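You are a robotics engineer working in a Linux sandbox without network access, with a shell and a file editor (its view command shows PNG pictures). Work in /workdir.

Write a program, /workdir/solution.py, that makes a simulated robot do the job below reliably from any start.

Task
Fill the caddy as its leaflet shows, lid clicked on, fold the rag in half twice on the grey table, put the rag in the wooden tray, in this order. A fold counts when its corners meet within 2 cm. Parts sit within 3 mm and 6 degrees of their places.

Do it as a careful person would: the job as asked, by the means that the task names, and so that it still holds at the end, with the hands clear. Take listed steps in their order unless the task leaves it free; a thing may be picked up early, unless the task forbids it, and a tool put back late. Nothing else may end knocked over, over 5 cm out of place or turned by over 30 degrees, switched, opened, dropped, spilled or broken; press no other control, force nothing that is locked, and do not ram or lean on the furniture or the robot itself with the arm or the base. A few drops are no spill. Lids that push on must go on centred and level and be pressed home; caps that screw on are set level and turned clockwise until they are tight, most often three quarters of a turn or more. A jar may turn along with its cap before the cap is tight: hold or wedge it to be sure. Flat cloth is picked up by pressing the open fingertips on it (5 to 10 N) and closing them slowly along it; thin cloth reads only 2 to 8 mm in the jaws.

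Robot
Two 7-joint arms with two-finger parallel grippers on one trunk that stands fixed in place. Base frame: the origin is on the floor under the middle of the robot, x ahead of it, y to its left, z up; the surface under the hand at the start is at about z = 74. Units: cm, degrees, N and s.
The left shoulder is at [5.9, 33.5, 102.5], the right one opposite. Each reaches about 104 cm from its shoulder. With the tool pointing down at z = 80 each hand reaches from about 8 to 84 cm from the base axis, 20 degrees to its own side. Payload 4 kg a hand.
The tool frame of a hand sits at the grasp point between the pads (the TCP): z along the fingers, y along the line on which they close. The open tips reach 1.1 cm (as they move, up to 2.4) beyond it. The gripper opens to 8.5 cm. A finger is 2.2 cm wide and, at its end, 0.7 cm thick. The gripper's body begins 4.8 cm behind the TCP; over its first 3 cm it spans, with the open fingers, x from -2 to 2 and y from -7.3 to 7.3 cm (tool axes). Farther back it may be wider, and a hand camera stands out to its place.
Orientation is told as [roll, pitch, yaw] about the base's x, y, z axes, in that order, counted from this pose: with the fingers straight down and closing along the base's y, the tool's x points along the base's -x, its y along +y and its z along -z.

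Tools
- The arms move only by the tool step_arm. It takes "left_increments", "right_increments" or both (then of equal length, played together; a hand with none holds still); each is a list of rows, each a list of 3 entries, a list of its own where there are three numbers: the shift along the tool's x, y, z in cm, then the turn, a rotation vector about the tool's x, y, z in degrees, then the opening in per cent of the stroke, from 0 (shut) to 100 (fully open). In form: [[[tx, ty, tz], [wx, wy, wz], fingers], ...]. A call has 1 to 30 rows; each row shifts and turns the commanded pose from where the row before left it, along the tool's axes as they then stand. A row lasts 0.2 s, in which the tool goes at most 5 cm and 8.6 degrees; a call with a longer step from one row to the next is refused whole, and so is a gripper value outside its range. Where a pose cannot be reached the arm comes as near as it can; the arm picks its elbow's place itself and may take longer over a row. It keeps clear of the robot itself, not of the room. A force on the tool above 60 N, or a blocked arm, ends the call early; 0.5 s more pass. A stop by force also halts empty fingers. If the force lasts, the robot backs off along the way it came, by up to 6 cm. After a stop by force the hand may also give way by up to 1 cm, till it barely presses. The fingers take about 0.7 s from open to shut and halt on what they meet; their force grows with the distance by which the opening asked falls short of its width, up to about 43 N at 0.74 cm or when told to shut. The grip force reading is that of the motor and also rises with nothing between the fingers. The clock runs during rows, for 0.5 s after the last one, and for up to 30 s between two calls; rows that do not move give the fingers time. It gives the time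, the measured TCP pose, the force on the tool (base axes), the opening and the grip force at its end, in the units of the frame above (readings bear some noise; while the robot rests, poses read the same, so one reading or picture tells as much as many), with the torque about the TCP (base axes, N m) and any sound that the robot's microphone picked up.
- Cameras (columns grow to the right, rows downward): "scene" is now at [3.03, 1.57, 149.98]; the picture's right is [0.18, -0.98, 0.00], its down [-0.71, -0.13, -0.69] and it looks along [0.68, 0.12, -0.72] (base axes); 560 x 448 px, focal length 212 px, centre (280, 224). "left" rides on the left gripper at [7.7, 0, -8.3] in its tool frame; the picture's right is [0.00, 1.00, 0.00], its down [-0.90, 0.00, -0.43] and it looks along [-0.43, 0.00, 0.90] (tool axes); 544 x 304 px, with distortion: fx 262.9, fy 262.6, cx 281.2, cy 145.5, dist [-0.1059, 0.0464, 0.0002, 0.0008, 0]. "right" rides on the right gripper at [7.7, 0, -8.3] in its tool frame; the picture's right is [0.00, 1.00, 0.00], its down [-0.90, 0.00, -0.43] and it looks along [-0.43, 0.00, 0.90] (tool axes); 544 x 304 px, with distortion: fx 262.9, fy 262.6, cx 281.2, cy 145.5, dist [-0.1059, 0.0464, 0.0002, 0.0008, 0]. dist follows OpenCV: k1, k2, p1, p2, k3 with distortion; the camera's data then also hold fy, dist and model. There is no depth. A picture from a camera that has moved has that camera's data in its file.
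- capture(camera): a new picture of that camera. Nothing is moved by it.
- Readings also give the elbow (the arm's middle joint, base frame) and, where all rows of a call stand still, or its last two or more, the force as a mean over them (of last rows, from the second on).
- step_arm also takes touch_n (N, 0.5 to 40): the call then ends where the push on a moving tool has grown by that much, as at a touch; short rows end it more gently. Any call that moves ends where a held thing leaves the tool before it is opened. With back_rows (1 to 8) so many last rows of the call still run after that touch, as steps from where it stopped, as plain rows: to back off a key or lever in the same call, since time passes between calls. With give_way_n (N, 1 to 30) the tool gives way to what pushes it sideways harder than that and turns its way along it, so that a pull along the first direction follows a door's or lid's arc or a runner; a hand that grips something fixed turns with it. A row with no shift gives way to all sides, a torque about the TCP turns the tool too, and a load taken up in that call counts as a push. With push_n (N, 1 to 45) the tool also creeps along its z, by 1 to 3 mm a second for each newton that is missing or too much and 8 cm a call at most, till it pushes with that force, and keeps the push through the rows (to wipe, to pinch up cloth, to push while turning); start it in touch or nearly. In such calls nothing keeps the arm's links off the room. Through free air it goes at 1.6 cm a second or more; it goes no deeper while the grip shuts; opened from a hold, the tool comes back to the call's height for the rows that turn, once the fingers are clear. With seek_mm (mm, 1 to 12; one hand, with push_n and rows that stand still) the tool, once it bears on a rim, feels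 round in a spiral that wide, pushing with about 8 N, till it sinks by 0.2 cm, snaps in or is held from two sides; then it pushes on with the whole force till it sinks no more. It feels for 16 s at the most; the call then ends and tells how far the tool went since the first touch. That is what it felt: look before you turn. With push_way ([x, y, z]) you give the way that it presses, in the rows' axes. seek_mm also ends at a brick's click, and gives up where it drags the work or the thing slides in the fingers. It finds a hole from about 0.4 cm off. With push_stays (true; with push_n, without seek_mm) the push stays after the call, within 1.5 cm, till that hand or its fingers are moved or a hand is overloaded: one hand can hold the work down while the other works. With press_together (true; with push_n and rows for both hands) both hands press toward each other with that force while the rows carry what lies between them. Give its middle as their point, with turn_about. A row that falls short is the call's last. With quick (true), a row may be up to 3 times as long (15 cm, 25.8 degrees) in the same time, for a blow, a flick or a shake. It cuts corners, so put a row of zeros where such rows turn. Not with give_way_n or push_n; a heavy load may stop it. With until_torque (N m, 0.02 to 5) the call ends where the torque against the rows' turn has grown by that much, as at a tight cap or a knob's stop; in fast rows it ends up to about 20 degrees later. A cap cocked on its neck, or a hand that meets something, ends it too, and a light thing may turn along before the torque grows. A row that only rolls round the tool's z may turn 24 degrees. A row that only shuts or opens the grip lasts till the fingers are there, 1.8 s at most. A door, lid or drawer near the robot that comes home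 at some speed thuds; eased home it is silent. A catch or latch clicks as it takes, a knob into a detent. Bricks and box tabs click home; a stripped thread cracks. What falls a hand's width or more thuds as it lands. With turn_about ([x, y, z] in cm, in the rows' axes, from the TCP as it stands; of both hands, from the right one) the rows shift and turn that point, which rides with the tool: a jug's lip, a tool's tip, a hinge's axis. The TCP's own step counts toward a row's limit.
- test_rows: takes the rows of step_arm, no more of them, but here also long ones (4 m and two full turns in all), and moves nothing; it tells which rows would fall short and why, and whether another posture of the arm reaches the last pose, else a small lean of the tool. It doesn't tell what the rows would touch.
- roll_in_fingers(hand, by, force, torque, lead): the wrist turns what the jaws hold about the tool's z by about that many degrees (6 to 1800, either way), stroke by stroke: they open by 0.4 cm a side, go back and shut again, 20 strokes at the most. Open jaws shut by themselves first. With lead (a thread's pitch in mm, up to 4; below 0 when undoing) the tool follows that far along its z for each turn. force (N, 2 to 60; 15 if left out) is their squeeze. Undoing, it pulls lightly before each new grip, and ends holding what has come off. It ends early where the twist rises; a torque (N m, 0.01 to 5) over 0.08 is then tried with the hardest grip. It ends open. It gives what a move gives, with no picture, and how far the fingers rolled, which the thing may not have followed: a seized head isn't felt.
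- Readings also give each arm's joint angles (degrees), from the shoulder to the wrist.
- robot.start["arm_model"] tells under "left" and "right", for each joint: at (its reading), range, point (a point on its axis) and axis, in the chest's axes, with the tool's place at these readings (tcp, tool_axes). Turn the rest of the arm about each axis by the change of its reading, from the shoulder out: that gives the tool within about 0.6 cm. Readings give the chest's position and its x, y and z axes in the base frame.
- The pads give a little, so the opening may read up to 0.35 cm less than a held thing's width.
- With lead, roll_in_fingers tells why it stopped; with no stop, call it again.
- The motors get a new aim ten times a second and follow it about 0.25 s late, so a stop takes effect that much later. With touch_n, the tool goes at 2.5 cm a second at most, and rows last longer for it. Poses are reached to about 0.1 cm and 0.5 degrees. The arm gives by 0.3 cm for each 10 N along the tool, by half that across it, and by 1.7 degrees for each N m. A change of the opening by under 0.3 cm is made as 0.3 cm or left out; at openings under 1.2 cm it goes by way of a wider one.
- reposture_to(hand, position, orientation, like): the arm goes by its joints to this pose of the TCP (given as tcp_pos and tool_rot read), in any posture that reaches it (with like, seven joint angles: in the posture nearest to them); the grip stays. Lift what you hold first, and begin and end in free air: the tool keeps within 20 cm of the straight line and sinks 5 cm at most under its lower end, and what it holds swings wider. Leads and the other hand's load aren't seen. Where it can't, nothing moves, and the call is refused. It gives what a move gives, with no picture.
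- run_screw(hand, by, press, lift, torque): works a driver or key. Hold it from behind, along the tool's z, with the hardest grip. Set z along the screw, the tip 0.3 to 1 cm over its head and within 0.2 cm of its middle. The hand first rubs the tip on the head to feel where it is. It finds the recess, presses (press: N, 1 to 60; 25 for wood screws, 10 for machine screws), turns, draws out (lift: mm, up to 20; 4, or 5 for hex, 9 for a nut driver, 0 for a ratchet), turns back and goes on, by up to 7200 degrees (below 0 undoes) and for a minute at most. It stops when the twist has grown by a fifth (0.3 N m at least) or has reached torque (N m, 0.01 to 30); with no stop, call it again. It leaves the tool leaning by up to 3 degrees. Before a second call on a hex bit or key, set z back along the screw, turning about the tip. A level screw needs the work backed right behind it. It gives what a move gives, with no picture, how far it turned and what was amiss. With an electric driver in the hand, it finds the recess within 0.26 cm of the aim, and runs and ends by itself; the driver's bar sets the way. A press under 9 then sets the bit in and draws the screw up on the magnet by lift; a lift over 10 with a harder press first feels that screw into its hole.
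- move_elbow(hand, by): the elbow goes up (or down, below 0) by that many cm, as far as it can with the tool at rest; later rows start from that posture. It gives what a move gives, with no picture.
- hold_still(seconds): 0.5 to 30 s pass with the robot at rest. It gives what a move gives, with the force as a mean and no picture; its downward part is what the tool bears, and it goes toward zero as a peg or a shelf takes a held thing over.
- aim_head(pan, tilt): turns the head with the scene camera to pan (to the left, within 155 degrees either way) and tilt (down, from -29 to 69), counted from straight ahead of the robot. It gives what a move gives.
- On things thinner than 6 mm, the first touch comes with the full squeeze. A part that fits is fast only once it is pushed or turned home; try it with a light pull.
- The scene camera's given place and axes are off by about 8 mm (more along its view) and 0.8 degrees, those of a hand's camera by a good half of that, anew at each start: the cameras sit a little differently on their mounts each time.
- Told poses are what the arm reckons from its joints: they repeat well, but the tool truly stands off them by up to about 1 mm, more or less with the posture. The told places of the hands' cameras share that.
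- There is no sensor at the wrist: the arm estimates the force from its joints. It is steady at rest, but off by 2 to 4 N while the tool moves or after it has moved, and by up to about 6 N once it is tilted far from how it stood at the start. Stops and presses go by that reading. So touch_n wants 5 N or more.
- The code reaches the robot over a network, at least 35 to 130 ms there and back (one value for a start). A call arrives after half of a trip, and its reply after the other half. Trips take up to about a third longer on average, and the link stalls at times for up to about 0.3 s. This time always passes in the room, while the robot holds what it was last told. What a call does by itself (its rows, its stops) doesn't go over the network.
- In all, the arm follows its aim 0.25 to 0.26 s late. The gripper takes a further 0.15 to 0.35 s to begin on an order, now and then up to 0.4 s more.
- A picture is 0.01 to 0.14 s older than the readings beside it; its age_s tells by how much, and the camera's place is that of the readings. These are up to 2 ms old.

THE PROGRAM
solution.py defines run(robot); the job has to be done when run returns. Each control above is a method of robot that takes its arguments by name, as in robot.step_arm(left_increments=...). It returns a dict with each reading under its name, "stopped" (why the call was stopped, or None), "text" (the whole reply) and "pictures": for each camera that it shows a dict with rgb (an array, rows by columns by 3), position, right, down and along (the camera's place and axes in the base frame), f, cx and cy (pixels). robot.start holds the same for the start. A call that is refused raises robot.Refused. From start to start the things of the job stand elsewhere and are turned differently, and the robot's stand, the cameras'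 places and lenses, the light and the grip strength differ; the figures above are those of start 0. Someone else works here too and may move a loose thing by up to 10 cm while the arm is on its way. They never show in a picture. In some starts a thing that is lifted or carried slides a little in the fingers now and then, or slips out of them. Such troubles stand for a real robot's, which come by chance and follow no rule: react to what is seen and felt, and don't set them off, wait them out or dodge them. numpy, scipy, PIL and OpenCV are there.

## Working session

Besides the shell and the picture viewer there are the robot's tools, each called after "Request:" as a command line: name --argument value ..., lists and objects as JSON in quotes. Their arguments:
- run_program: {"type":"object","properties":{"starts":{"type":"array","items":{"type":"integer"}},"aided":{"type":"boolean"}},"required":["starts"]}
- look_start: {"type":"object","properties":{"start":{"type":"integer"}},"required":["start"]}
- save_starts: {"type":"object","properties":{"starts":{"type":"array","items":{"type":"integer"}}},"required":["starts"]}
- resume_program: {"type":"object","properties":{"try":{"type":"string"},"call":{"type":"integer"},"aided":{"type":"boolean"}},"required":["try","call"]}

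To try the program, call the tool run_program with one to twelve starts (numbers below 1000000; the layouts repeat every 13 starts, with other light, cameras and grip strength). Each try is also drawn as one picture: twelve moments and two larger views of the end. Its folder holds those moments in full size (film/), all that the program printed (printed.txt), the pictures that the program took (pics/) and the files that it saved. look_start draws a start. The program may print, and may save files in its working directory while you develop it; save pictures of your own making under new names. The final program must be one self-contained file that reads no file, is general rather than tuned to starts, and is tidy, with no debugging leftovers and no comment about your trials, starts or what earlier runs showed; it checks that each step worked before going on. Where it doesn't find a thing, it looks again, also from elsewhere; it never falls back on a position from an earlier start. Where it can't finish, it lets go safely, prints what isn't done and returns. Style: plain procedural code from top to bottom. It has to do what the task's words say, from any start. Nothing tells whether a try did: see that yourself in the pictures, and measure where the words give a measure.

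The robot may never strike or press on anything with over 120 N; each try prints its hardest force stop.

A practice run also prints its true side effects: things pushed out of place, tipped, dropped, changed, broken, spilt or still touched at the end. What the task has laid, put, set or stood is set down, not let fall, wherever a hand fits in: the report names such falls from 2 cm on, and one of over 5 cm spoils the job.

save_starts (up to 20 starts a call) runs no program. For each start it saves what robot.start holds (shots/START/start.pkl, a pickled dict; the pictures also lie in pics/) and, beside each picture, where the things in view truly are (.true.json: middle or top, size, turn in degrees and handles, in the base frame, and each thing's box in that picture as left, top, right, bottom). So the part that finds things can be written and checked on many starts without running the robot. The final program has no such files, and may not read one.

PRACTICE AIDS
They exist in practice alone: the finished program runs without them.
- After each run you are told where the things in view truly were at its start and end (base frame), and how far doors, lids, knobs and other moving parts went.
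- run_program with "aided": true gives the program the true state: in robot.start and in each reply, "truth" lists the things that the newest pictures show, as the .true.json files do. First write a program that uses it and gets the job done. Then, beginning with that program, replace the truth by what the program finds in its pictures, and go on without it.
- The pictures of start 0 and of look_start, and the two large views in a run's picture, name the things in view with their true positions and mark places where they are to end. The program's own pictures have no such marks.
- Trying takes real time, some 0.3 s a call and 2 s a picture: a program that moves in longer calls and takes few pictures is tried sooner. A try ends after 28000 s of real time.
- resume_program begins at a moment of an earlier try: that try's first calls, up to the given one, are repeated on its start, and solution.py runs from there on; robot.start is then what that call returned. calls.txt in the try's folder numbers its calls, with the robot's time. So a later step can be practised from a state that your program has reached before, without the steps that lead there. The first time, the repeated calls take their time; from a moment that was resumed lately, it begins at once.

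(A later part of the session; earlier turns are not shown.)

View /workdir/v/a.png

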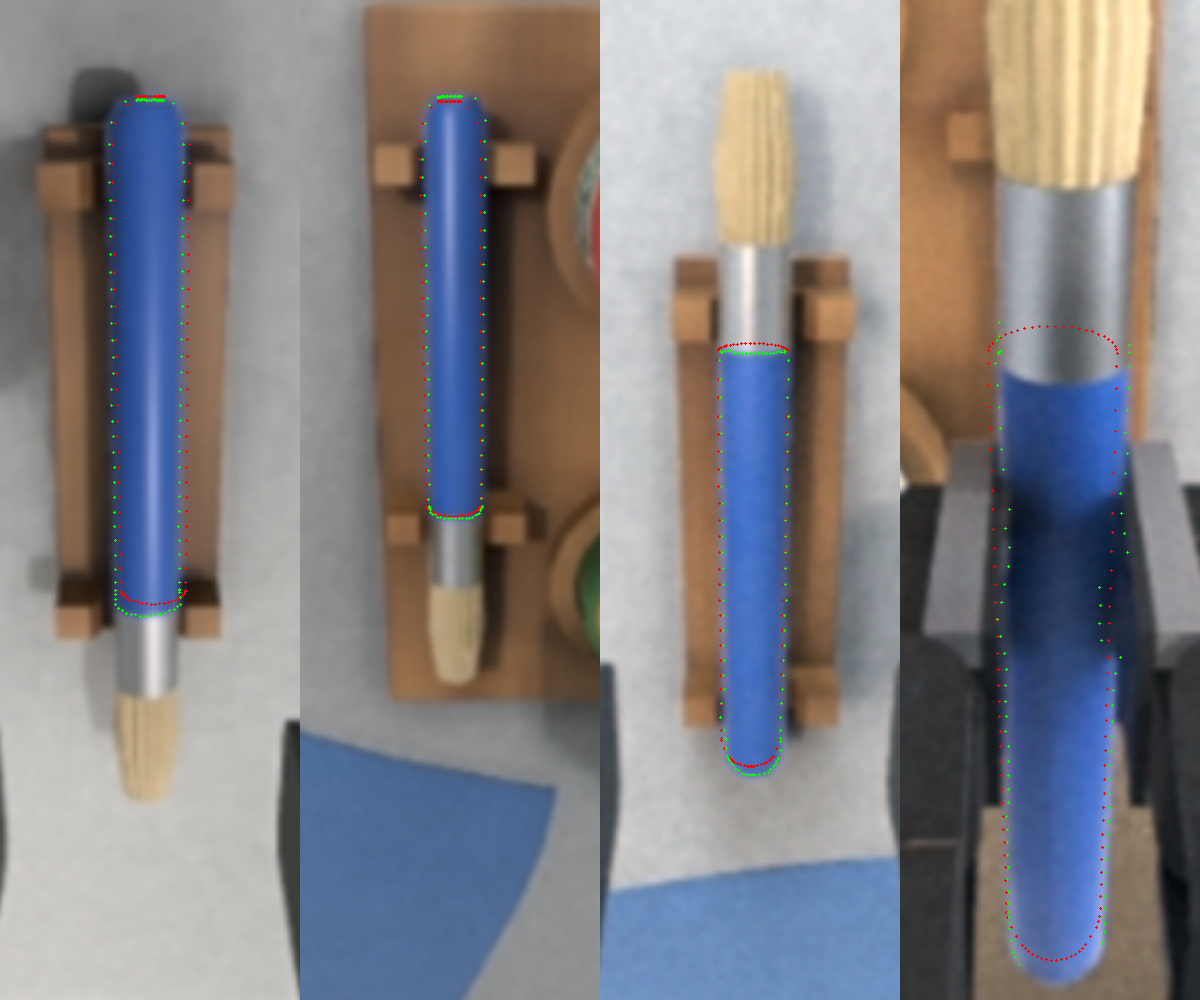

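```bash
cd /workdir && ls && wc -l src/*.py && cat src/a_head.py src/b_motion.py
```

```text
build.py
cad1.py
cl2.py
cl3.py
cl4.py
cl5.py
cl6.py
cl7.py
cl8.py
cl9.py
cloth.py
col.py
fix029.pkl
g10.py
g11.py
g2.py
g3.py
g4.py
g5.py
g6.py
g7.py
g8.py
g9.py
geo.py
grid.py
kin.py
lg.sh
lib0.py
lib1.py
lib2.py
main.py
mock.py
mont.py
pics
pm.py
rel.py
runs
shots
sm.py
solution.py
src
start0
t1.py
t2.py
t3.py
v
vis0.py
   47 src/a_head.py
  117 src/b_motion.py
  179 src/c_camera.py
  126 src/d_find.py
  283 src/e_caddy.py
   36 src/y_debug.py
   28 src/z_run.py
  816 total
"""Fill the paste caddy, fold the rag in half twice and lay it in the wooden tray.

The right hand's camera measures the things by fitting their outlines to its pictures.
Lengths are in cm and angles in degrees, in the robot's base frame.
"""
import cv2
import numpy as np
from scipy.optimize import least_squares
from scipy.spatial.transform import Rotation

X, Y, Z = np.eye(3)
HANDS = ('left', 'right')
TABLE = 74.0
SHOULDER = {'left': np.array([5.9, 33.5, 102.5]), 'right': np.array([5.9, -33.5, 102.5])}
WRIST = 30.9                            # from the TCP back to the wrist's centre
STROKE = 8.52                           # the jaws' widest opening
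SHUT_TIPS = np.array([0, 0, 2.42])      # the shut fingertips, in tool axes
CAMERA = np.array([7.7, 0, -8.3])       # a hand's camera, in tool axes

state = {}


class Trouble(Exception):
    """A step cannot be finished."""


def about(axis, angle):
    return Rotation.from_rotvec(np.asarray(axis, float) * np.radians(angle)).as_matrix()


def unit(v):
    return v / np.linalg.norm(v)


def flat(p):
    """The point on the table under p."""
    return np.array([p[0], p[1], TABLE])


def bearing(v):
    return np.degrees(np.arctan2(v[1], v[0]))


def wrap(angle):
    return (angle + 180) % 360 - 180


# ---------------------------------------------------------------- moving the arms

def pointing(yaw, pitch=0.0):
    """Tool axes with the fingers down; a pitch above 0 points them toward the camera's side."""
    return about(Z, yaw) @ about(Y, pitch) @ np.diag([-1.0, 1, -1])


def tool(hand):
    """The TCP's place and axes."""
    turn = Rotation.from_euler('xyz', state['reply'][hand + '_tool_rot'], degrees=True)
    return np.array(state['reply'][hand + '_tcp_pos'], float), turn.as_matrix() @ pointing(0)


def width(hand):
    return state['reply'][hand + '_width']


def tip_length(opening):
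    """How far the fingertips reach beyond the TCP at that opening."""
    return np.interp(opening, [0, 1.73, 3.44, 5.12, 6.84, STROKE], [2.42, 2.44, 2.33, 2.08, 1.68, 1.09])


def easy_yaw(hand, position):
    """The yaw that leaves the wrist's last joint in the middle of its range."""
    return 180 + bearing(position - SHOULDER[hand])


def attitude(hand, position, axes):
    """The tool's lean, as a rotation vector, and its yaw, counted within the wrist's range."""
    lean = np.degrees(np.cross(-Z, axes[:, 2]) / np.sinc(np.arccos(np.clip(-axes[2, 2], -1, 1)) / np.pi))
    yaw, middle = bearing(about(lean, -1) @ axes[:, 1]) - 90, easy_yaw(hand, position)
    return np.r_[lean, middle + wrap(yaw - middle)]


def stretch(hand, position, axes):
    """The distance from the shoulder to the wrist's centre."""
    return np.linalg.norm(position - WRIST * axes[:, 2] - SHOULDER[hand])


def within_reach(hand, point, axes, offset=SHUT_TIPS):
    """The tool pose that has a point at this offset, leaned about that point as far as the arm needs."""
    for _ in range(120):
        length = stretch(hand, point - axes @ offset, axes)
        if 25.5 <= length <= 69:
            break
        to_point = axes @ (offset + WRIST * Z)
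        axes = about(unit(np.cross(to_point, point - SHOULDER[hand])), 0.5 if length > 69 else -0.5) @ axes
    return point - axes @ offset, axes


def percent(opening):
    return float(np.clip(opening / STROKE * 100, 0, 100))


def play(rows, **options):
    """Plays each hand's rows; tells whether a touch, where one was asked for, ended them."""
    for first in range(0, len(next(iter(rows.values()))), 30):
        batch = {hand + '_increments': rows[hand][first:first + 30] for hand in rows}
        reply = state['reply'] = state['robot'].step_arm(**batch, **options)
        state['snapped'] = state['snapped'] or 'heard: snap' in reply['text']
        note_call(rows, options)  #dbg
        if reply['stopped'] and 'touch_n' in options and 'left the tool' not in reply['stopped']:
            return True
        if reply['stopped'] or 'out of reach' in reply['text']:
            raise Trouble(reply['stopped'] or 'a pose is out of reach')
    return False


def move(paths, step=4.5, **options):
    """Leads each hand through its list of (position, axes, opening), the hands in step."""
    rows = {hand: [] for hand in paths}
    now = {hand: tool(hand) for hand in paths}
    for goals in zip(*paths.values()):
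        legs = [[np.r_[p[0], attitude(hand, *p[:2])] for p in (now[hand], goal)] for hand, goal in zip(paths, goals)]
        count = 1 + int(max(max(np.linalg.norm((b - a)[:3]) / step,
                                (np.linalg.norm((b - a)[3:6]) + abs(b[6] - a[6])) / 8.4) for a, b in legs))
        for hand, goal, leg in zip(paths, goals, legs):
            state['opening'][hand] = goal[2]
            for between in np.linspace(*leg, count + 1)[1:]:
                position, axes = now[hand]
                now[hand] = between[:3], about(between[3:6], 1) @ pointing(between[6])
                turn = Rotation.from_matrix(axes.T @ now[hand][1]).as_rotvec(degrees=True)
                rows[hand].append([(axes.T @ (now[hand][0] - position)).tolist(), turn.tolist(), percent(goal[2])])
    return play(rows, **options)


def shift(hand, by, step=4.5, **options):
    """Moves a hand in a straight line, with its axes and its opening kept."""
    position, axes = tool(hand)
    return move({hand: [(position + by, axes, state['opening'][hand])]}, step, **options)


def jaws(hands, openings, **options):
    """Takes the jaws through these openings, one a row, with the hands at rest."""
    state['opening'].update({hand: openings[-1] for hand in hands})
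    play({hand: [[[0, 0, 0], [0, 0, 0], percent(opening)] for opening in openings] for hand in hands}, **options)


def unwind(hand, position, yaw=180):
    """Takes an arm by its joints to a plain posture: elbow up, fingers down."""
    side = 1 if hand == 'left' else -1
    swing, twist = -side * bearing(position - SHOULDER[hand]), side * (easy_yaw(hand, position) - yaw)
    state['reply'] = state['robot'].reposture_to(
        hand=hand, position=[float(p) for p in position], orientation=[0, 0, float(wrap(yaw))],
        like=[float(swing), 15, 0, 100, 0, 65, float(np.clip(twist, -170, 170))])
    if state['reply']['stopped']:
        raise Trouble(state['reply']['stopped'])


def travel(position, axes, opening=None):
    """Takes the right hand to a pose by a way that passes over the low things."""
    opening = state['opening']['right'] if opening is None else opening
    here, axes_here = tool('right')
    rise = [(here + Z * (TABLE + 12 - here[2]), axes_here, state['opening']['right'])] if here[2] < TABLE + 12 else []
    move({'right': rise + [(position, axes, opening)]})
```

```bash
cd /workdir && cat src/c_camera.py src/d_find.py
```

```text
# ---------------------------------------------------------------- pictures

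CELL = 0.2      # the spacing of the grid on which pictures are redrawn from above


def neutral(rgb):
    """The tint that a camera gives to grey: the commonest one among the bright, pale pixels."""
    pixels = rgb.reshape(-1, 3).astype(float)
    pixels = pixels[(pixels.min(1) > 70) & (pixels.max(1) < 250)]
    tint = np.log(pixels[:, [0, 2]] / pixels[:, [1]])
    counts, bins, _ = np.histogram2d(*tint.T, bins=35, range=[[-0.35, 0.35]] * 2)
    peak = np.unravel_index(cv2.GaussianBlur(counts, (0, 0), 1).argmax(), counts.shape)
    red, blue = np.median(tint[np.abs(tint - bins[list(peak)] - 0.01).max(1) < 0.06], axis=0)
    return np.exp([red, 0, blue])


def develop(picture, camera):
    """A picture with its colours balanced and its camera's data as arrays."""
    if camera not in state['tint']:
        state['tint'][camera] = neutral(picture['rgb'])
    rgb = cv2.GaussianBlur((picture['rgb'] / state['tint'][camera]).astype(np.float32), (0, 0), 0.6)
    return {
        'camera': camera,
        'rgb': rgb,
        'position': np.array(picture['position'], float),
        'axes': np.array([picture['right'], picture['down'], picture['along']], float),
        'lens': np.array([[picture['f'], 0, picture['cx']],
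                          [0, picture.get('fy', picture['f']), picture['cy']], [0, 0, 1]]),
        'dist': np.array(picture.get('dist', np.zeros(5)), float),
    }


def capture(camera):
    """A picture taken with the robot at rest."""
    state['reply'] = state['robot'].hold_still(seconds=0.5)
    reply = state['robot'].capture(camera=camera)
    note_picture(camera, reply)  #dbg
    return develop(reply['pictures'][camera], camera)


def mount(view, fix=None):
    """The camera's place and axes, corrected by its mounting error (shift, turn)."""
    fix = state['fix'][view['camera']] if fix is None else fix
    return view['position'] + fix[:3] @ view['axes'], about(fix[3:], 1) @ view['axes']


def to_pixels(view, points, fix=None):
    position, axes = mount(view, fix)
    local = (points - position) @ axes.T
    x, y = np.moveaxis(local[..., :2] / np.maximum(local[..., 2:], 0.1), -1, 0)
    k1, k2, p1, p2, k3 = view['dist']
    r = np.minimum(x * x + y * y, 3)
    gain = 1 + k1 * r + k2 * r ** 2 + k3 * r ** 3
    bent = np.stack([x * gain + 2 * p1 * x * y + p2 * (r + 2 * x * x),
                     y * gain + 2 * p2 * x * y + p1 * (r + 2 * y * y)], -1)
    return bent * np.diag(view['lens'])[:2] + view['lens'][:2, 2]


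def sample(view, pixels):
    """The colours at a grid of pixels; NaN outside the picture."""
    pixels = np.clip(pixels, -9, 9999).astype(np.float32)
    return cv2.remap(view['rgb'], pixels[..., 0], pixels[..., 1], cv2.INTER_LINEAR,
                     borderValue=(np.nan,) * 3)


def from_above(view, centre, half, height):
    """The picture redrawn on a level grid at that height over the table, and the grid."""
    ticks = np.arange(-half, half, CELL)
    grid = np.stack(np.meshgrid(centre[0] + ticks, centre[1] + ticks, [TABLE + height]), -1)[:, :, 0]
    return sample(view, to_pixels(view, grid)), grid


def is_colour(rgb, name):
    """Which of these colours belong to a named kind; the test is on their tint alone."""
    lifted = np.maximum(rgb, 0) + 10
    red, blue = np.log(lifted[..., 0] / lifted[..., 1]), np.log(lifted[..., 2] / lifted[..., 1])
    if name == 'wood':
        return (red > 0.14) & (red < 0.55) & (blue < -0.17)
    if name == 'red':
        return (red > 0.36) & (blue > -0.25)
    if name == 'orange':
        return (red > 0.3) & (red - blue > 0.82) & (blue < -0.3)
    if name == 'green':
        return (red < -0.2) & (blue < 0.03)
    if name == 'blue':
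        return (blue > 0.13) & (blue - red > 0.25)
    if name == 'cream':
        return (blue < -0.1) & (red > -0.03) & (red < 0.2)
    return is_colour(rgb, 'cream') | ((blue < -0.03) & (red > 0.015) & (lifted[..., 0] > 215))


# ---------------------------------------------------------------- fitting shapes to pictures

def turned(profile, x=0.0, y=0.0):
    """The points of a round shape, from its profile of (radius, height)."""
    angles = np.radians(np.arange(0, 360, 7.5))
    return np.array([[x + radius * np.cos(a), y + radius * np.sin(a), z] for radius, z in profile for a in angles])


def box(length, width, low, high, x=0.0, y=0.0):
    return np.array([[x + i * length / 2, y + j * width / 2, z] for i in (-1, 1) for j in (-1, 1) for z in (low, high)])


def placed(points, pose):
    """Points of a shape at a pose: x, y, z, then roll, pitch, yaw."""
    return Rotation.from_euler('xyz', pose[3:], degrees=True).apply(points) + pose[:3]


def outline(view, shape, pose):
    """Points on the outline of a shape's convex pieces and round its holes, with their normals in the picture."""
    pieces, solid = shape['pieces'] + shape.get('holes', []), len(shape['pieces'])
    corners = [to_pixels(view, placed(piece, pose)).astype(np.float32) for piece in pieces]
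    hulls = [cv2.convexHull(c, clockwise=k >= solid, returnPoints=False).ravel() for k, c in enumerate(corners)]
    points, ahead = [], []
    for k, (piece, c, hull) in enumerate(zip(pieces, corners, hulls)):
        others = [corners[m][hulls[m]] for m in range(solid) if m != k and k < solid]
        for i, j in zip(hull, np.roll(hull, -1)):
            if min(piece[i, 2], piece[j, 2]) < shape.get('shaded_below', -1):
                continue
            count = int(np.clip(np.linalg.norm(c[j] - c[i]) / 4, 1, 60))
            for t in (np.arange(count) + 0.5) / count:
                if all(cv2.pointPolygonTest(o, (c[i] + t * (c[j] - c[i])).tolist(), True) < -1 for o in others):
                    points.append(piece[i] + t * (piece[j] - piece[i]))
                    ahead.append(points[-1] + 0.01 * (piece[j] - piece[i]))
    along = to_pixels(view, placed(ahead, pose)) - to_pixels(view, placed(points, pose))
    return np.array(points), along[:, ::-1] * [1, -1] / (np.linalg.norm(along, axis=1, keepdims=True) + 1e-9)


def find_edges(view, pixels, normals, contrast, reach):
    """The sharpest edge along each normal, within reach pixels; NaN where there is none.

    The contrast weighs red, green and blue so that the inside comes out higher; with None any edge counts.
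    """
    steps = np.arange(-reach - 1.5, reach + 1.6, 0.5)
    rgb = sample(view, pixels[:, None] + steps[:, None] * normals[:, None])
    change = rgb[:, :-4] - rgb[:, 4:]
    strength = np.linalg.norm(change, axis=2) if contrast is None else change @ contrast
    before, middle, after, steps = strength[:, :-2], strength[:, 1:-1], strength[:, 2:], steps[3:-3]
    peaks = np.where((middle >= before) & (middle > after), middle, 0)
    rows, best = np.arange(len(pixels)), (peaks / (1 + (steps / reach) ** 2)).argmax(1)
    a, b, c = before[rows, best], middle[rows, best], after[rows, best]
    return np.where(peaks[rows, best] > 7, steps[best] + 0.25 * (a - c) / np.minimum(a - 2 * b + c, -1e-6), np.nan)


def match(view, shape, pose, reach):
    """Pairs the outline with the edges in a picture; also gives the share of it that found one."""
    points, normals = outline(view, shape, pose)
    pixels = to_pixels(view, placed(points, pose))
    offset = find_edges(view, pixels, normals, shape['contrast'], reach)
    found = np.isfinite(offset)
    pairs = view, points[found], normals[found], ((pixels * normals).sum(1) + offset)[found]
    return pairs, np.mean(np.abs(np.nan_to_num(offset, nan=9)) < 1.3)


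def misses(pairs, pose, fix=None):
    view, points, normals, edges = pairs
    return (to_pixels(view, placed(points, pose), fix) * normals).sum(1) - edges


def solve(residuals, spread, scale):
    """The robust least-squares step, whose entries are expected within about spread."""
    def all_residuals(step):
        r = residuals(step * spread)
        return np.r_[r / np.sqrt(1 + (r / scale) ** 2 / 2), step]
    return least_squares(all_residuals, np.zeros(len(spread)), diff_step=1e-4, max_nfev=25).x * spread


def fit(view, shape, pose, freedom, reaches=(12, 6, 3, 2)):
    """Moves a pose along the rows of freedom till the outline fits; gives it with the share that fits."""
    start, freedom = np.array(pose, float), np.array(freedom, float)
    pose = start
    for reach in reaches:
        pairs, _ = match(view, shape, pose, reach)
        pose = pose + solve(lambda step: misses(pairs, pose + step @ freedom), np.ones(len(freedom)), reach / 2) @ freedom
    return pose, match(view, shape, pose, 2)[1]



# ---------------------------------------------------------------- finding the things

# A shape's origin is the middle of its foot. Its patch is what shows from above:
# colour, length, width (none if it is round) and height over the table.
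SHAPES = {
    'caddy': {'pieces': [box(19, 11, 0, 1), turned([(3.25, 1), (3.25, 2.8)], -5, 2),
                         turned([(2.8, 1), (2.8, 2.3)], 5, 2),
                         box(0.8, 3.7, 1, 2.8, -6, -3.4), box(0.8, 3.7, 1, 2.8, 3, -3.4)],
              'shaded_below': 0.5, 'contrast': (1, 0, -1), 'patch': ('wood', 19, 11, 1.2)},
    'rings': {'pieces': [turned([(2.6, 2.8)], -5, 2), turned([(2.2, 2.3)], 5, 2)], 'contrast': None},
    'jar': {'pieces': [turned([(2.08, 6)])], 'contrast': (0, 0, -1), 'patch': ('paste', 4, None, 5.6)},
    'lid': {'pieces': [turned([(2.6, 0.05), (2.6, 1.4)])], 'contrast': (1, -1, 0), 'patch': ('red', 5.2, None, 1)},
    'damper': {'pieces': [turned([(1.85, 3), (1.3, 3.4)])], 'contrast': (1, -1, 0), 'patch': ('orange', 3.5, None, 3)},
    'brush': {'pieces': [turned([(0.25, -7.45), (0.57, -7.2), (0.7, -6.8), (0.7, 2.4)])[:, ::-1] + 0.7 * Z],
              'contrast': (-1, 0, 1), 'patch': ('blue', 10, 1.4, 1.8)},
}
SLIDE, RISE, TURN = np.eye(6)[:2] * 2, np.eye(6)[2:3], np.eye(6)[5:] * 10      # ways in which a fit may move
LOOKOUTS = [(-14, -36, 270), (10, -36, 270), (-2, -48, 270), (-2, -24, 270), (14, -36, 180), (-8, -36, 180)]


def look(target, yaw, distance, pitch=0.0):
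    """A picture from that far off, with the target in the part that the fingers leave free."""
    travel(*within_reach('right', target, pointing(yaw, pitch), CAMERA + distance * about(Y, -15.5) @ Z))
    return capture('right')


def stencil(length, breadth, yaw):
    """A filter that gives 1 on a patch of that size with none of its colour around it."""
    ticks = np.arange(-int((length / 2 + 4) / CELL), int((length / 2 + 4) / CELL) + 1) * CELL
    along, across, _ = np.moveaxis(np.stack(np.meshgrid(ticks, ticks, [0.0]), -1)[:, :, 0] @ about(Z, yaw), -1, 0)
    if breadth is None:
        beyond = np.hypot(along, across) - length / 2
    else:
        beyond = np.maximum(np.abs(along) - length / 2, np.abs(across) - breadth / 2)
    inside, around = beyond < -0.1, (beyond > 0.4) & (beyond < 1.6)
    return (inside / inside.sum() - around / around.sum()).astype(np.float32)


def spot(views, name, centre, half):
    """The rough place and yaw of a thing's patch, on which two of the pictures agree; or None."""
    colour, length, breadth, height = SHAPES[name]['patch']
    maps = [from_above(view, centre, half + length / 2, height) for view in views]
    masks = [is_colour(rgb, colour).astype(np.float32) for rgb, _ in maps]
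    best, found = 0.4, None
    for yaw in range(0, 180, 5) if breadth else [0]:
        pattern = stencil(length, breadth, yaw)
        scores = [cv2.filter2D(mask, -1, pattern, borderType=cv2.BORDER_REPLICATE) for mask in masks]
        agreed = scores[0] if len(views) == 1 else np.sort([cv2.dilate(s, np.ones((3, 3))) for s in scores], 0)[-2]
        if agreed.max() > best:
            best, found = agreed.max(), np.r_[flat(maps[0][1].reshape(-1, 3)[agreed.argmax()]), 0, 0, yaw]
    state['score'] = best  #dbg
    return found


def right_way_round(view, name, rough):
    """A full pose from a patch: the rings tell the caddy's ends apart, the bristles those of the brush."""
    choices = [rough + [0, 0, 0, 0, 0, turn] for turn in (0, 180)]
    if name == 'caddy':
        choices = [fit(view, SHAPES[name], pose, np.vstack([SLIDE, TURN]))[0] for pose in choices]
        return max(choices, key=lambda pose: match(view, SHAPES['rings'], pose, 2)[1])
    if name == 'brush':
        choices = [np.r_[placed([2.5, 0, 1.15], pose), pose[3:]] for pose in choices]
        tuft = np.array([[[x, y, 0.7] for x in np.linspace(5, 7, 9)] for y in np.linspace(-0.4, 0.4, 5)])
        return max(choices, key=lambda pose: is_colour(
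            sample(view, to_pixels(view, tuft @ about(Z, -pose[5]) + pose[:3])), 'cream').mean())
    return rough


def survey(names, views):
    """Finds things on the right half of the table, adding pictures from new places till all are found."""
    missing = list(names)
    for count, (x, y, yaw) in enumerate(LOOKOUTS, 1):
        if len(views) < count:
            views.append(look(state['middle'] + [x, y, 0], yaw, 55))
        for name in list(missing) if count > 1 else []:
            rough = spot(views[:count], name, state['middle'] + [6, -34, 0], 38)
            note('= survey', name, count, round(state['score'], 2))  #dbg
            if rough is not None:
                view = min(views[:count], key=lambda v: np.linalg.norm(to_pixels(v, rough[:3]) - [280, 100]))
                state['pose'][name] = right_way_round(view, name, rough)
                missing.remove(name)
        if not missing:
            return
    raise Trouble('the ' + ' and the '.join(missing) + ' cannot be found')


def measure(view, name, least=0.5):
    """Renews a thing's pose from a close picture, even if it was moved; tells whether it was seen."""
    known = state['pose'][name]
    ways = np.vstack([SLIDE, TURN]) if name in ('caddy', 'brush') else SLIDE
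    for again in (False, True):
        pose = spot([view], name, known, 13) if again else known
        if pose is None:
            return False
        pose = right_way_round(view, name, pose) if again else pose
        if name != 'caddy':
            pose, share = fit(view, SHAPES[name], pose, np.vstack([ways, RISE]))
        if name == 'caddy' or pose[2] < TABLE + 0.6:
            pose, share = fit(view, SHAPES[name], np.r_[flat(pose), pose[3:]], ways)
        note_fit(name, pose, share, again)  #dbg
        if share > least:
            state['pose'][name] = pose if len(ways) > 2 else np.r_[pose[:5], known[5]]
            return True
    return False


def calibrate(far_views):
    """Finds the right camera's mounting error by looking at the caddy from three sides."""
    shape, ways = SHAPES['caddy'], np.vstack([SLIDE, TURN])
    pose, views = state['pose']['caddy'], []
    for twist, distance in ((90, 25), (0, 21), (-90, 25)):
        views.append(look(pose[:3] + Z, easy_yaw('right', pose[:3]) + twist, distance, 15.5))
    pose, fix = right_way_round(views[0], 'caddy', pose), np.zeros(6)
    for reach in (30, 20, 12, 6, 3, 2):
        state['fix']['right'] = fix
        pairs, shares = zip(*[match(view, shape, pose, reach) for view in views + far_views])
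        step = solve(lambda s: np.concatenate([misses(p, pose + s[6:] @ ways, fix + s[:6]) for p in pairs]),
                     np.r_[[0.5] * 6, 1, 1, 1], reach / 2)
        pose, fix = pose + step[6:] @ ways, fix + step[:6]
    note('= calib', fix, np.array(shares), [round(match(v, SHAPES['rings'], pose + [0, 0, 0, 0, 0, t], 2)[1], 2) for v in views for t in (0, 180)])  #dbg
    note_fit('caddy', pose, 0, 'calib')  #dbg
    worked = min(shares[:3]) > 0.35
    state['pose']['caddy'], state['fix']['right'] = pose, fix * worked
    return worked
```

```bash
cd /workdir && cat src/e_caddy.py src/y_debug.py src/z_run.py build.py lg.sh
```

```text
# ---------------------------------------------------------------- filling the caddy

# In the leaflet's order. Heights are over a part's foot; the place is its foot's, in the caddy's axes.
# The jar's label and the brush's bristles point the leaflet's way when their yaw is the caddy's.
PARTS = {
    'jar': {'width': 5.0, 'opening': 7.5, 'tips': 3.3, 'top': 6.0, 'place': (-5, 2, 1.0)},
    'lid': {'width': 5.2, 'opening': 7.2, 'tips': 0.35, 'top': 1.4, 'place': (-5, 2, 6.1)},
    'damper': {'width': 4.2, 'opening': 6.2, 'tips': 1.6, 'top': 3.4, 'place': (5, 2, 1.0)},
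    'brush': {'width': 1.4, 'opening': 3.4, 'tips': -0.1, 'top': 1.4, 'place': (0, -3.4, 1.9)},
}
KEYED = ('jar', 'brush')
HOVER = 12.0


def place_of(name):
    caddy = state['pose']['caddy']
    return np.r_[placed(PARTS[name]['place'], caddy), caddy[3:]]


def obstacles(but):
    """Upright cylinders (x, y, radius, top) round the things and round the leaflet behind the rag."""
    posts = [(state['middle'][0] + x, state['middle'][1] + y, 3, TABLE + top)
             for x, top in ((19, 8), (22, 17), (25, 27), (30, 27)) for y in range(-21, 22, 3)]
    for name in set(state['pose']) - set(but):
        pose = place_of(name) if name in state['seated'] else state['pose'][name]
        if name == 'caddy':
            posts += [(*placed([x, y, 0], pose)[:2], 3, TABLE + 2.8) for x in np.linspace(-7, 7, 5) for y in (-3, 3)]
        elif name == 'brush':
            posts += [(*placed([x, 0, 0], pose)[:2], 1.8, pose[2] + 1.4) for x in np.linspace(-6, 6, 7)]
        else:
            posts.append((*pose[:2], PARTS[name]['width'] / 2, pose[2] + PARTS[name]['top']))
    return np.array(posts)


def clearance(position, axes, opening, posts):
    """The least gap between the right hand at that pose and the obstacles."""
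    tip, side = tip_length(opening), opening / 2
    layers = [(1.1, side, tip), (1.1, side + 0.9, tip), (1.3, side + 1.5, tip - 1.5), (1.5, side + 2.6, tip - 3),
              (2, 3.5, -4.2), (2, 7.3, -4.2), (5, 6, -12), (6, 6, -22)]
    hand = [(x, y, z) for deep, wide, z in layers for x in (-deep, 0, deep) for y in (-wide, wide)]
    hand += [(x, y, -5.3) for x in (5.2, 10.2) for y in (-5.3, -1.8, 1.8, 5.3)]
    points = (position + np.array(hand) @ axes.T)[:, None]
    beside = np.linalg.norm(points[..., :2] - posts[:, :2], axis=2) - posts[:, 2]
    return np.maximum(beside, points[..., 2] - posts[:, 3]).min()


def grasp_pose(name, pose, yaw, pitch):
    """The tool pose that holds a part standing at that pose."""
    axes, part = pointing(yaw, pitch), PARTS[name]
    held_at = pose[:3] + Z * (part['tips'] + 1.1 * abs(axes[2, 0]) + 0.5)
    return held_at - axes[:, 2] * (tip_length(part['width']) - 0.5), axes


def rate_grasp(name, pose, yaw, pitch, posts):
    """How good a grasp is: room round the hand counts most, then an easy wrist."""
    position, axes = grasp_pose(name, pose, yaw, pitch)
    twist = abs(wrap(yaw - easy_yaw('right', position)))
    lengths = [stretch('right', position + by, axes) for by in (0, 5 * Z, -HOVER * axes[:, 2])]
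    if twist > 155 or min(lengths) < 26 or max(lengths) > 70.5:
        return -np.inf
    return min(clearance(position, axes, PARTS[name]['opening'], posts), 1.8) - twist / 400 - abs(pitch) / 40


def choose_grasp(name):
    """The yaw and pitch with which to take a part, and the yaw with which to set it down."""
    pose, place = state['pose'][name], place_of(name)
    under = ['jar'] if name == 'lid' else []
    on_caddy = ['caddy'] + under if np.linalg.norm((pose - place)[:2]) < 2 else []
    here, there = obstacles([name] + on_caddy), obstacles([name, 'caddy'] + under)
    turn = place[5] - pose[5] if name in KEYED else 0
    yaws = pose[5] + np.arange(0, 360, 180 if name == 'brush' else 10)
    options = []
    for pitch in (0, 8, -8, 14, -14, 20, -20, 26, 32):
        taking = [rate_grasp(name, pose, yaw, pitch, here) for yaw in yaws]
        setting = [rate_grasp(name, place, yaw + turn, pitch, there) for yaw in yaws]
        for i, yaw in enumerate(yaws):
            j = i if name in KEYED else int(np.argmax(setting))
            options.append((taking[i] + setting[j], yaw, pitch, yaws[j] + turn))
    rating, yaw, pitch, last_yaw = max(options)
    note('= plan', name, np.array([rating, yaw % 360, pitch, last_yaw % 360]))  #dbg
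    if rating == -np.inf:
        raise Trouble('the ' + name + ' is out of reach')
    return yaw, pitch, last_yaw


def read_label(sides):
    """Renews the jar's yaw from its green label, seen from these sides; tells whether it was seen."""
    jar, angles = state['pose']['jar'], np.arange(360)
    outward = np.stack([np.cos(np.radians(angles)), np.sin(np.radians(angles)), 0 * angles], -1)
    votes, easy = np.zeros(360), easy_yaw('right', jar[:3])
    for side in sides:
        view = look(jar[:3] + 3.5 * Z, easy + np.clip(wrap(side + 180 - easy), -150, 150), 21, -28)
        pose, share = fit(view, SHAPES['jar'], jar, SLIDE, (8, 4, 2))
        note_fit('jar', pose, share, 'label')  #dbg
        if share < 0.5:
            return False
        wall = pose[:3] + 2.5 * outward + np.linspace(2.4, 4.0, 17)[:, None, None] * Z
        green = np.minimum(is_colour(sample(view, to_pixels(view, wall)), 'green').mean(0) * 3, 1)
        to_camera = (mount(view)[0] - wall[0]) * [1, 1, 0]
        facing = (to_camera * outward).sum(1) / np.linalg.norm(to_camera, axis=1)
        votes += np.maximum(facing - 0.3, 0) * (2 * green - 1)
    on_label = np.clip((59 - np.abs(wrap(angles - angles[:, None] + 90))) / 6 + 0.5, 0, 1)
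    jar[5] = (on_label @ votes).argmax()
    note_fit('jar', jar, (on_label @ votes).max(), 'yaw')  #dbg
    return True


def hover_over(name):
    """Brings the open hand over a part, following it if it has been moved; gives the grasp."""
    for _ in range(5):
        known = state['pose'][name].copy()
        yaw, pitch, last_yaw = choose_grasp(name)
        position, axes = grasp_pose(name, known, yaw, pitch)
        travel(position - HOVER * axes[:, 2], axes, PARTS[name]['opening'])
        if not measure(capture('right'), name):
            survey([name], [])
        elif np.linalg.norm((state['pose'][name] - known)[:2]) < 1:
            return yaw + wrap(state['pose'][name][5] - known[5]), pitch, last_yaw
        if name == 'jar':
            read_label(bearing(state['pose'][name][:3] - SHOULDER['right']) + np.array([-105, 105]))
    raise Trouble('the ' + name + ' cannot be measured')


def take(name, yaw, pitch):
    """Grips a part and lifts it a little; gives its foot in tool axes."""
    part = PARTS[name]
    position, axes = grasp_pose(name, state['pose'][name], yaw, pitch)
    move({'right': [(position - (part['top'] - part['tips'] + 1.5) * axes[:, 2], axes, part['opening'])]})
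    for _ in range(2):
        move({'right': [(position, axes, part['opening'])]}, step=0.5, touch_n=8)
        if np.linalg.norm(tool('right')[0] - position) < 0.3:
            break
    else:
        raise Trouble('the fingers met something beside the ' + name)
    jaws(['right'], part['width'] + np.array([0.5, 0, -0.3, -0.9, -0.9, -0.9]))
    if abs(width('right') - part['width']) > 0.45:
        raise Trouble('the jaws missed the ' + name)
    state['taken'] = position, axes
    shift('right', 1.2 * Z, step=0.6)
    return axes.T @ (state['pose'][name][:3] - position)


def carry(name, position, axes, foot):
    """Takes the held part to a place, as low as the things on its way allow."""
    start, start_axes = tool('right')
    posts, reach = obstacles([name]), 7.5 if name == 'brush' else 2.6
    way = np.linspace(np.r_[start, attitude('right', start, start_axes)],
                      np.r_[position, attitude('right', position, axes)], 25)
    for height in (4.2, 8.6):
        level = TABLE + height - (axes @ foot)[2]
        high = posts[posts[:, 3] > TABLE + height - 0.7]
        gaps = [clearance(np.r_[p[:2], level], about(p[3:6], 1) @ pointing(p[6]), PARTS[name]['width'], posts) for p in way]
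        room = np.linalg.norm(way[:, None, :2] - high[:, :2], axis=2) - high[:, 2] - reach
        if min(gaps) > 0.7 and room.min() > 1.5 and name != 'lid':
            break
    grip = state['opening']['right']
    move({'right': [(np.r_[start[:2], max(start[2], min(level, start[2] + 4))], start_axes, grip)]}, step=2)
    move({'right': [(np.r_[0.9 * start[:2] + 0.1 * position[:2], level], start_axes, grip),
                    (np.r_[position[:2], level], axes, grip)]}, step=3)
    if abs(width('right') - PARTS[name]['width']) > 0.6:
        raise Trouble('the ' + name + ' has slipped out')


def line_up(name, foot, last_yaw, pitch):
    """Sees the held part and the caddy in one picture; gives the tool pose that seats the part."""
    caddy_yaw = state['pose']['caddy'][5]
    for _ in range(4):
        caddy = state['pose']['caddy'].copy()
        yaw = last_yaw + (wrap(caddy[5] - caddy_yaw) if name in KEYED else 0)
        axes, ahead = pointing(yaw, pitch), pointing(yaw)[:, 0]
        front = ((placed(SHAPES['caddy']['pieces'][0], caddy) - caddy[:3]) @ ahead).max()
        carry(name, caddy[:3] + (front - 7.5 - 0.45 * pitch) * ahead, axes, foot)
        view = capture('right')
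        position, axes = tool('right')
        guess = np.r_[position + axes @ foot, 0, 0, caddy[5]]
        held, share = fit(view, SHAPES[name], guess, np.eye(6)[:3] * 0.5, (20, 10, 5, 3, 2))
        note_fit(name, held, share, 'held', guess)  #dbg
        if share > 0.3:
            foot = axes.T @ (held[:3] - position)
        if not measure(view, 'caddy', 0.3):
            survey(['caddy'], [])
        elif np.linalg.norm((state['pose']['caddy'] - caddy)[:2]) < 1:
            place = place_of(name)
            axes = pointing(yaw + (wrap(place[5] - caddy[5]) if name in KEYED else 0), pitch)
            return place[:3] - axes @ foot, axes, foot
    raise Trouble('the caddy cannot be measured')


def set_down(name, foot, last_yaw, pitch):
    """Lowers the held part into its place, feeling for it if it bears on a rim, and lets go."""
    grip = state['opening']['right']
    for _ in range(3):
        position, axes, foot = line_up(name, foot, last_yaw, pitch)
        move({'right': [(np.r_[position[:2], tool('right')[0][2]], axes, grip)]}, step=2)
        move({'right': [(position + 2.3 * Z, axes, grip)]}, step=2)
        move({'right': [(position - 0.8 * Z, axes, grip)]}, step=0.25, touch_n=6)
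        note('= touch', name, tool('right')[0] - position, state['reply']['right_wrist_force'], state['snapped'])  #dbg
        if tool('right')[0][2] > position[2] + 0.5:
            jaws(['right'], [grip] * 5, push_n=10, seek_mm=5, push_way=(axes.T @ -Z).tolist())
            note('= SEEK', name, tool('right')[0] - position, state['reply']['text'][-300:])  #dbg
        if tool('right')[0][2] < position[2] + 0.55:
            jaws(['right'], PARTS[name]['width'] + np.array([0, 1.2, 1.2, 1.2]))
            state['taken'], state['pose'][name] = None, place_of(name)
            shift('right', (PARTS[name]['top'] - PARTS[name]['tips'] + 1.5) * Z, step=1.5)
            return
        shift('right', 2 * Z, step=1)
    raise Trouble('the ' + name + ' does not go into its place')


def press_lid():
    """Presses the lid home with the shut fingertips; tells whether it has clicked."""
    top = state['pose']['lid'][:3] + PARTS['lid']['top'] * Z
    position, axes = within_reach('right', top, pointing(attitude('right', *tool('right'))[3]))
    move({'right': [(position + 2 * Z, axes, 0)] * 4 + [(position + 0.8 * Z, axes, 0)]}, step=1)
    for force in (25, 40):
        jaws(['right'], [0] * 10, push_n=force)
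        note('= press', force, tool('right')[0] - position, state['snapped'])  #dbg
        if state['snapped']:
            break
    shift('right', 3 * Z, step=1.5)
    return state['snapped']


def is_in_place(name):
    """Looks at a part that was set down, together with the caddy."""
    position, axes = tool('right')
    travel(grasp_pose(name, place_of(name), 0, 0)[0] - (HOVER + 2) * axes[:, 2], axes, STROKE)
    view = capture('right')
    if not (measure(view, 'caddy', 0.3) and measure(view, name, 0.35)):
        return False
    if name == 'jar' and not read_label(state['pose']['caddy'][5] - 90 + np.array([-45, 45])):
        return False
    error = state['pose'][name] - place_of(name)
    note('= check', name, error[:3], wrap(error[5]).round(1))  #dbg
    turned_right = name not in KEYED or abs(wrap(error[5])) < 3.5
    return np.linalg.norm(error[:2]) < (0.2 if name == 'brush' else 0.45) and abs(error[2]) < 0.7 and turned_right


def put_back():
    """Sets a part that is still in the jaws down where it came from, and lifts the hand clear."""
    grip = state['opening']['right']
    if state['taken'] and width('right') > grip + 0.3:
        position, axes = state['taken']
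        shift('right', 3 * Z, step=1.5)
        move({'right': [(np.r_[position[:2], max(tool('right')[0][2], position[2] + 4)], axes, grip)]}, step=2)
        move({'right': [(position - 0.5 * Z, axes, grip)]}, step=0.4, touch_n=6)
    state['taken'] = None
    jaws(['right'], [max(grip, width('right') + 1.5)] * 4)
    shift('right', -8 * tool('right')[1][:, 2], step=2)


def install(name):
    """Moves a part to its place in the caddy, trying again till it is seen to sit there."""
    for _ in range(6):
        try:
            yaw, pitch, last_yaw = hover_over(name)
            foot = take(name, yaw, pitch)
            set_down(name, foot, last_yaw, pitch)
            clicked = name != 'lid' or press_lid()
            if is_in_place(name) and clicked:
                state['seated'].append(name)
                return
        except Trouble as trouble:
            print('Trying again:', trouble)
            note('!! again', name, trouble)  #dbg
            put_back()
    raise Trouble('the ' + name + ' is not in its place')


def fill_caddy():
    for _ in range(3):
        views = []
        survey(['caddy'], views)
        if calibrate(views[:2]):
            break
    else:
        raise Trouble('the camera cannot be set by the caddy')
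    survey(PARTS, views)
    read_label(bearing(state['pose']['jar'][:3] - SHOULDER['right']) + np.array([-105, 105]))
    for name in PARTS:
        install(name)


import builtins, pickle, os
np.set_printoptions(precision=2, suppress=True, linewidth=200)
NAMES={'caddy':'paste caddy','jar':'paste jar','lid':'jar lid','damper':'sponge damper','brush':'round brush'}
DBG={'n':0,'T':{}}
def note(*a):
    with open('log.txt','a') as f: builtins.print(*a,file=f)
def note_call(rows,options):
    r=state['reply'];ex=[l[:140] for l in r['text'].split('\n') if l and not l.startswith(('clock','left_','right_','chest','head pan','left joints','right joints','stops so'))]
    s=f"  t={r['clock']} {options or ''}"
    for h in rows: s+=f" | {h[0]} {r[h+'_tcp_pos']} {r[h+'_tool_rot']} F{r[h+'_wrist_force']} w{r[h+'_width']} J{np.round(r[h+'_joint angles']).astype(int).tolist()}"
    bad=(r['stopped'] and ('touch_n' not in options or 'left the' in r['stopped'])) or 'out of reach' in r['text']
    note(('!!' if bad else '')+s.replace(', ',' '),r['stopped'] or '',ex or '')
def note_picture(camera,r):
    import sys
    r={**state['reply'],**r};DBG['n']+=1;f=sys._getframe(2);tag=f.f_code.co_name
    if tag=='look': tag=f.f_back.f_code.co_name
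    DBG['now']={t['name']:t for t in r.get('truth',[])};DBG['T'].update(DBG['now'])
    pickle.dump((r['pictures'][camera],{**{k:v for k,v in r.items() if k!='pictures'},'fix':dict(state['fix']),'pose':{k:v.copy() for k,v in state['pose'].items()}}),open(f"snap_{DBG['n']:02d}_{tag}.pkl",'wb'))
    note(f"  picture {DBG['n']} {tag}")
def note_fit(name,pose,share,tag,guess=None):
    t=DBG['now'].get(NAMES[name]);e=''
    if t:
        tp=np.array([*t['centre'][:2],t['centre'][2]-t['size'][2]/2,0,0,t['yaw']]);d=pose-tp;R=pointing(attitude('right',*tool('right'))[3])*[1,1,-1]
        e=f"err {R.T@d[:3]} {wrap(d[5]):.1f}"+(f" TILT {t['tilt']}" if t['tilt']>2 and name!='brush' else '')
        if guess is not None: e+=f" slip {R.T@(tp-guess)[:3]}"
    note(f"= fit {DBG['n']} {name} {tag or ''} {share:.2f} {e}")
def note_end():
    T=DBG['T']
    if 'paste caddy' not in T: return
    c=T['paste caddy'];o='= END'
    for n in PARTS:
        t=T.get(NAMES[n])
        if t: o+=f" {n} {about(Z,-c['yaw'])@(np.array(t['centre'])-c['centre']+[0,0,1.4-t['size'][2]/2])-PARTS[n]['place']}"+(f" {wrap(t['yaw']-c['yaw'])}" if n in KEYED else '')
    note(o)


# ---------------------------------------------------------------- the job

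def rag_mask(view, centre, half):
    """The largest blue patch on the table, redrawn from above, and the grid."""
    rgb, grid = from_above(view, centre, half, 0.1)
    blue = cv2.morphologyEx(is_colour(rgb, 'blue').astype(np.uint8), cv2.MORPH_OPEN, np.ones((3, 3)))
    _, labels = cv2.connectedComponents(blue)
    sizes = np.bincount(labels.ravel(), weights=blue.ravel())
    return (labels == sizes.argmax()) & (blue > 0), grid


def run(robot):
    state.update(robot=robot, reply=robot.start, opening={hand: STROKE for hand in HANDS}, tint={}, pose={},
                 fix={'right': np.zeros(6), 'scene': np.zeros(6)}, seated=[], taken=None, snapped=False)
    note('== start', os.getcwd().split('start')[-1])  #dbg
    try:
        unwind('left', np.array([22.0, 27, 102]))
        unwind('right', np.array([40.0, -42, 108]))
        mask, grid = rag_mask(capture('scene'), [55, 5], 45)
        state['middle'] = flat(grid[mask].mean(0))
        note('= middle', state['middle'], DBG['T'].get('rag', {}).get('centre'))  #dbg
        fill_caddy()
        look(state['middle'] - [2, 0, 0], 180, 52, 10)
        look(state['middle'] + [21, -8, 13], 315, 34, -25)
    except Trouble as trouble:
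        note('!! GAVE UP', trouble)
    capture('scene')
    note_end()  #dbg
import sys,glob,re
final='final' in sys.argv
fs=[f for f in sorted(glob.glob('/workdir/src/*.py')) if not(final and 'debug' in f)]
s=''.join(open(f).read() for f in fs)
if final: s=''.join(l for l in s.splitlines(True) if not l.rstrip().endswith('#dbg'))
open('/workdir/solution.py','w').write(s.rstrip()+'\n');print(len(s.splitlines()),'lines')
#!/bin/bash
for d in $(ls -d runs/$1_start* | sort -t t -k3 -n); do grep -hE '^(=|!!)' $d/log.txt | cut -c1-${2:-170}; done
```

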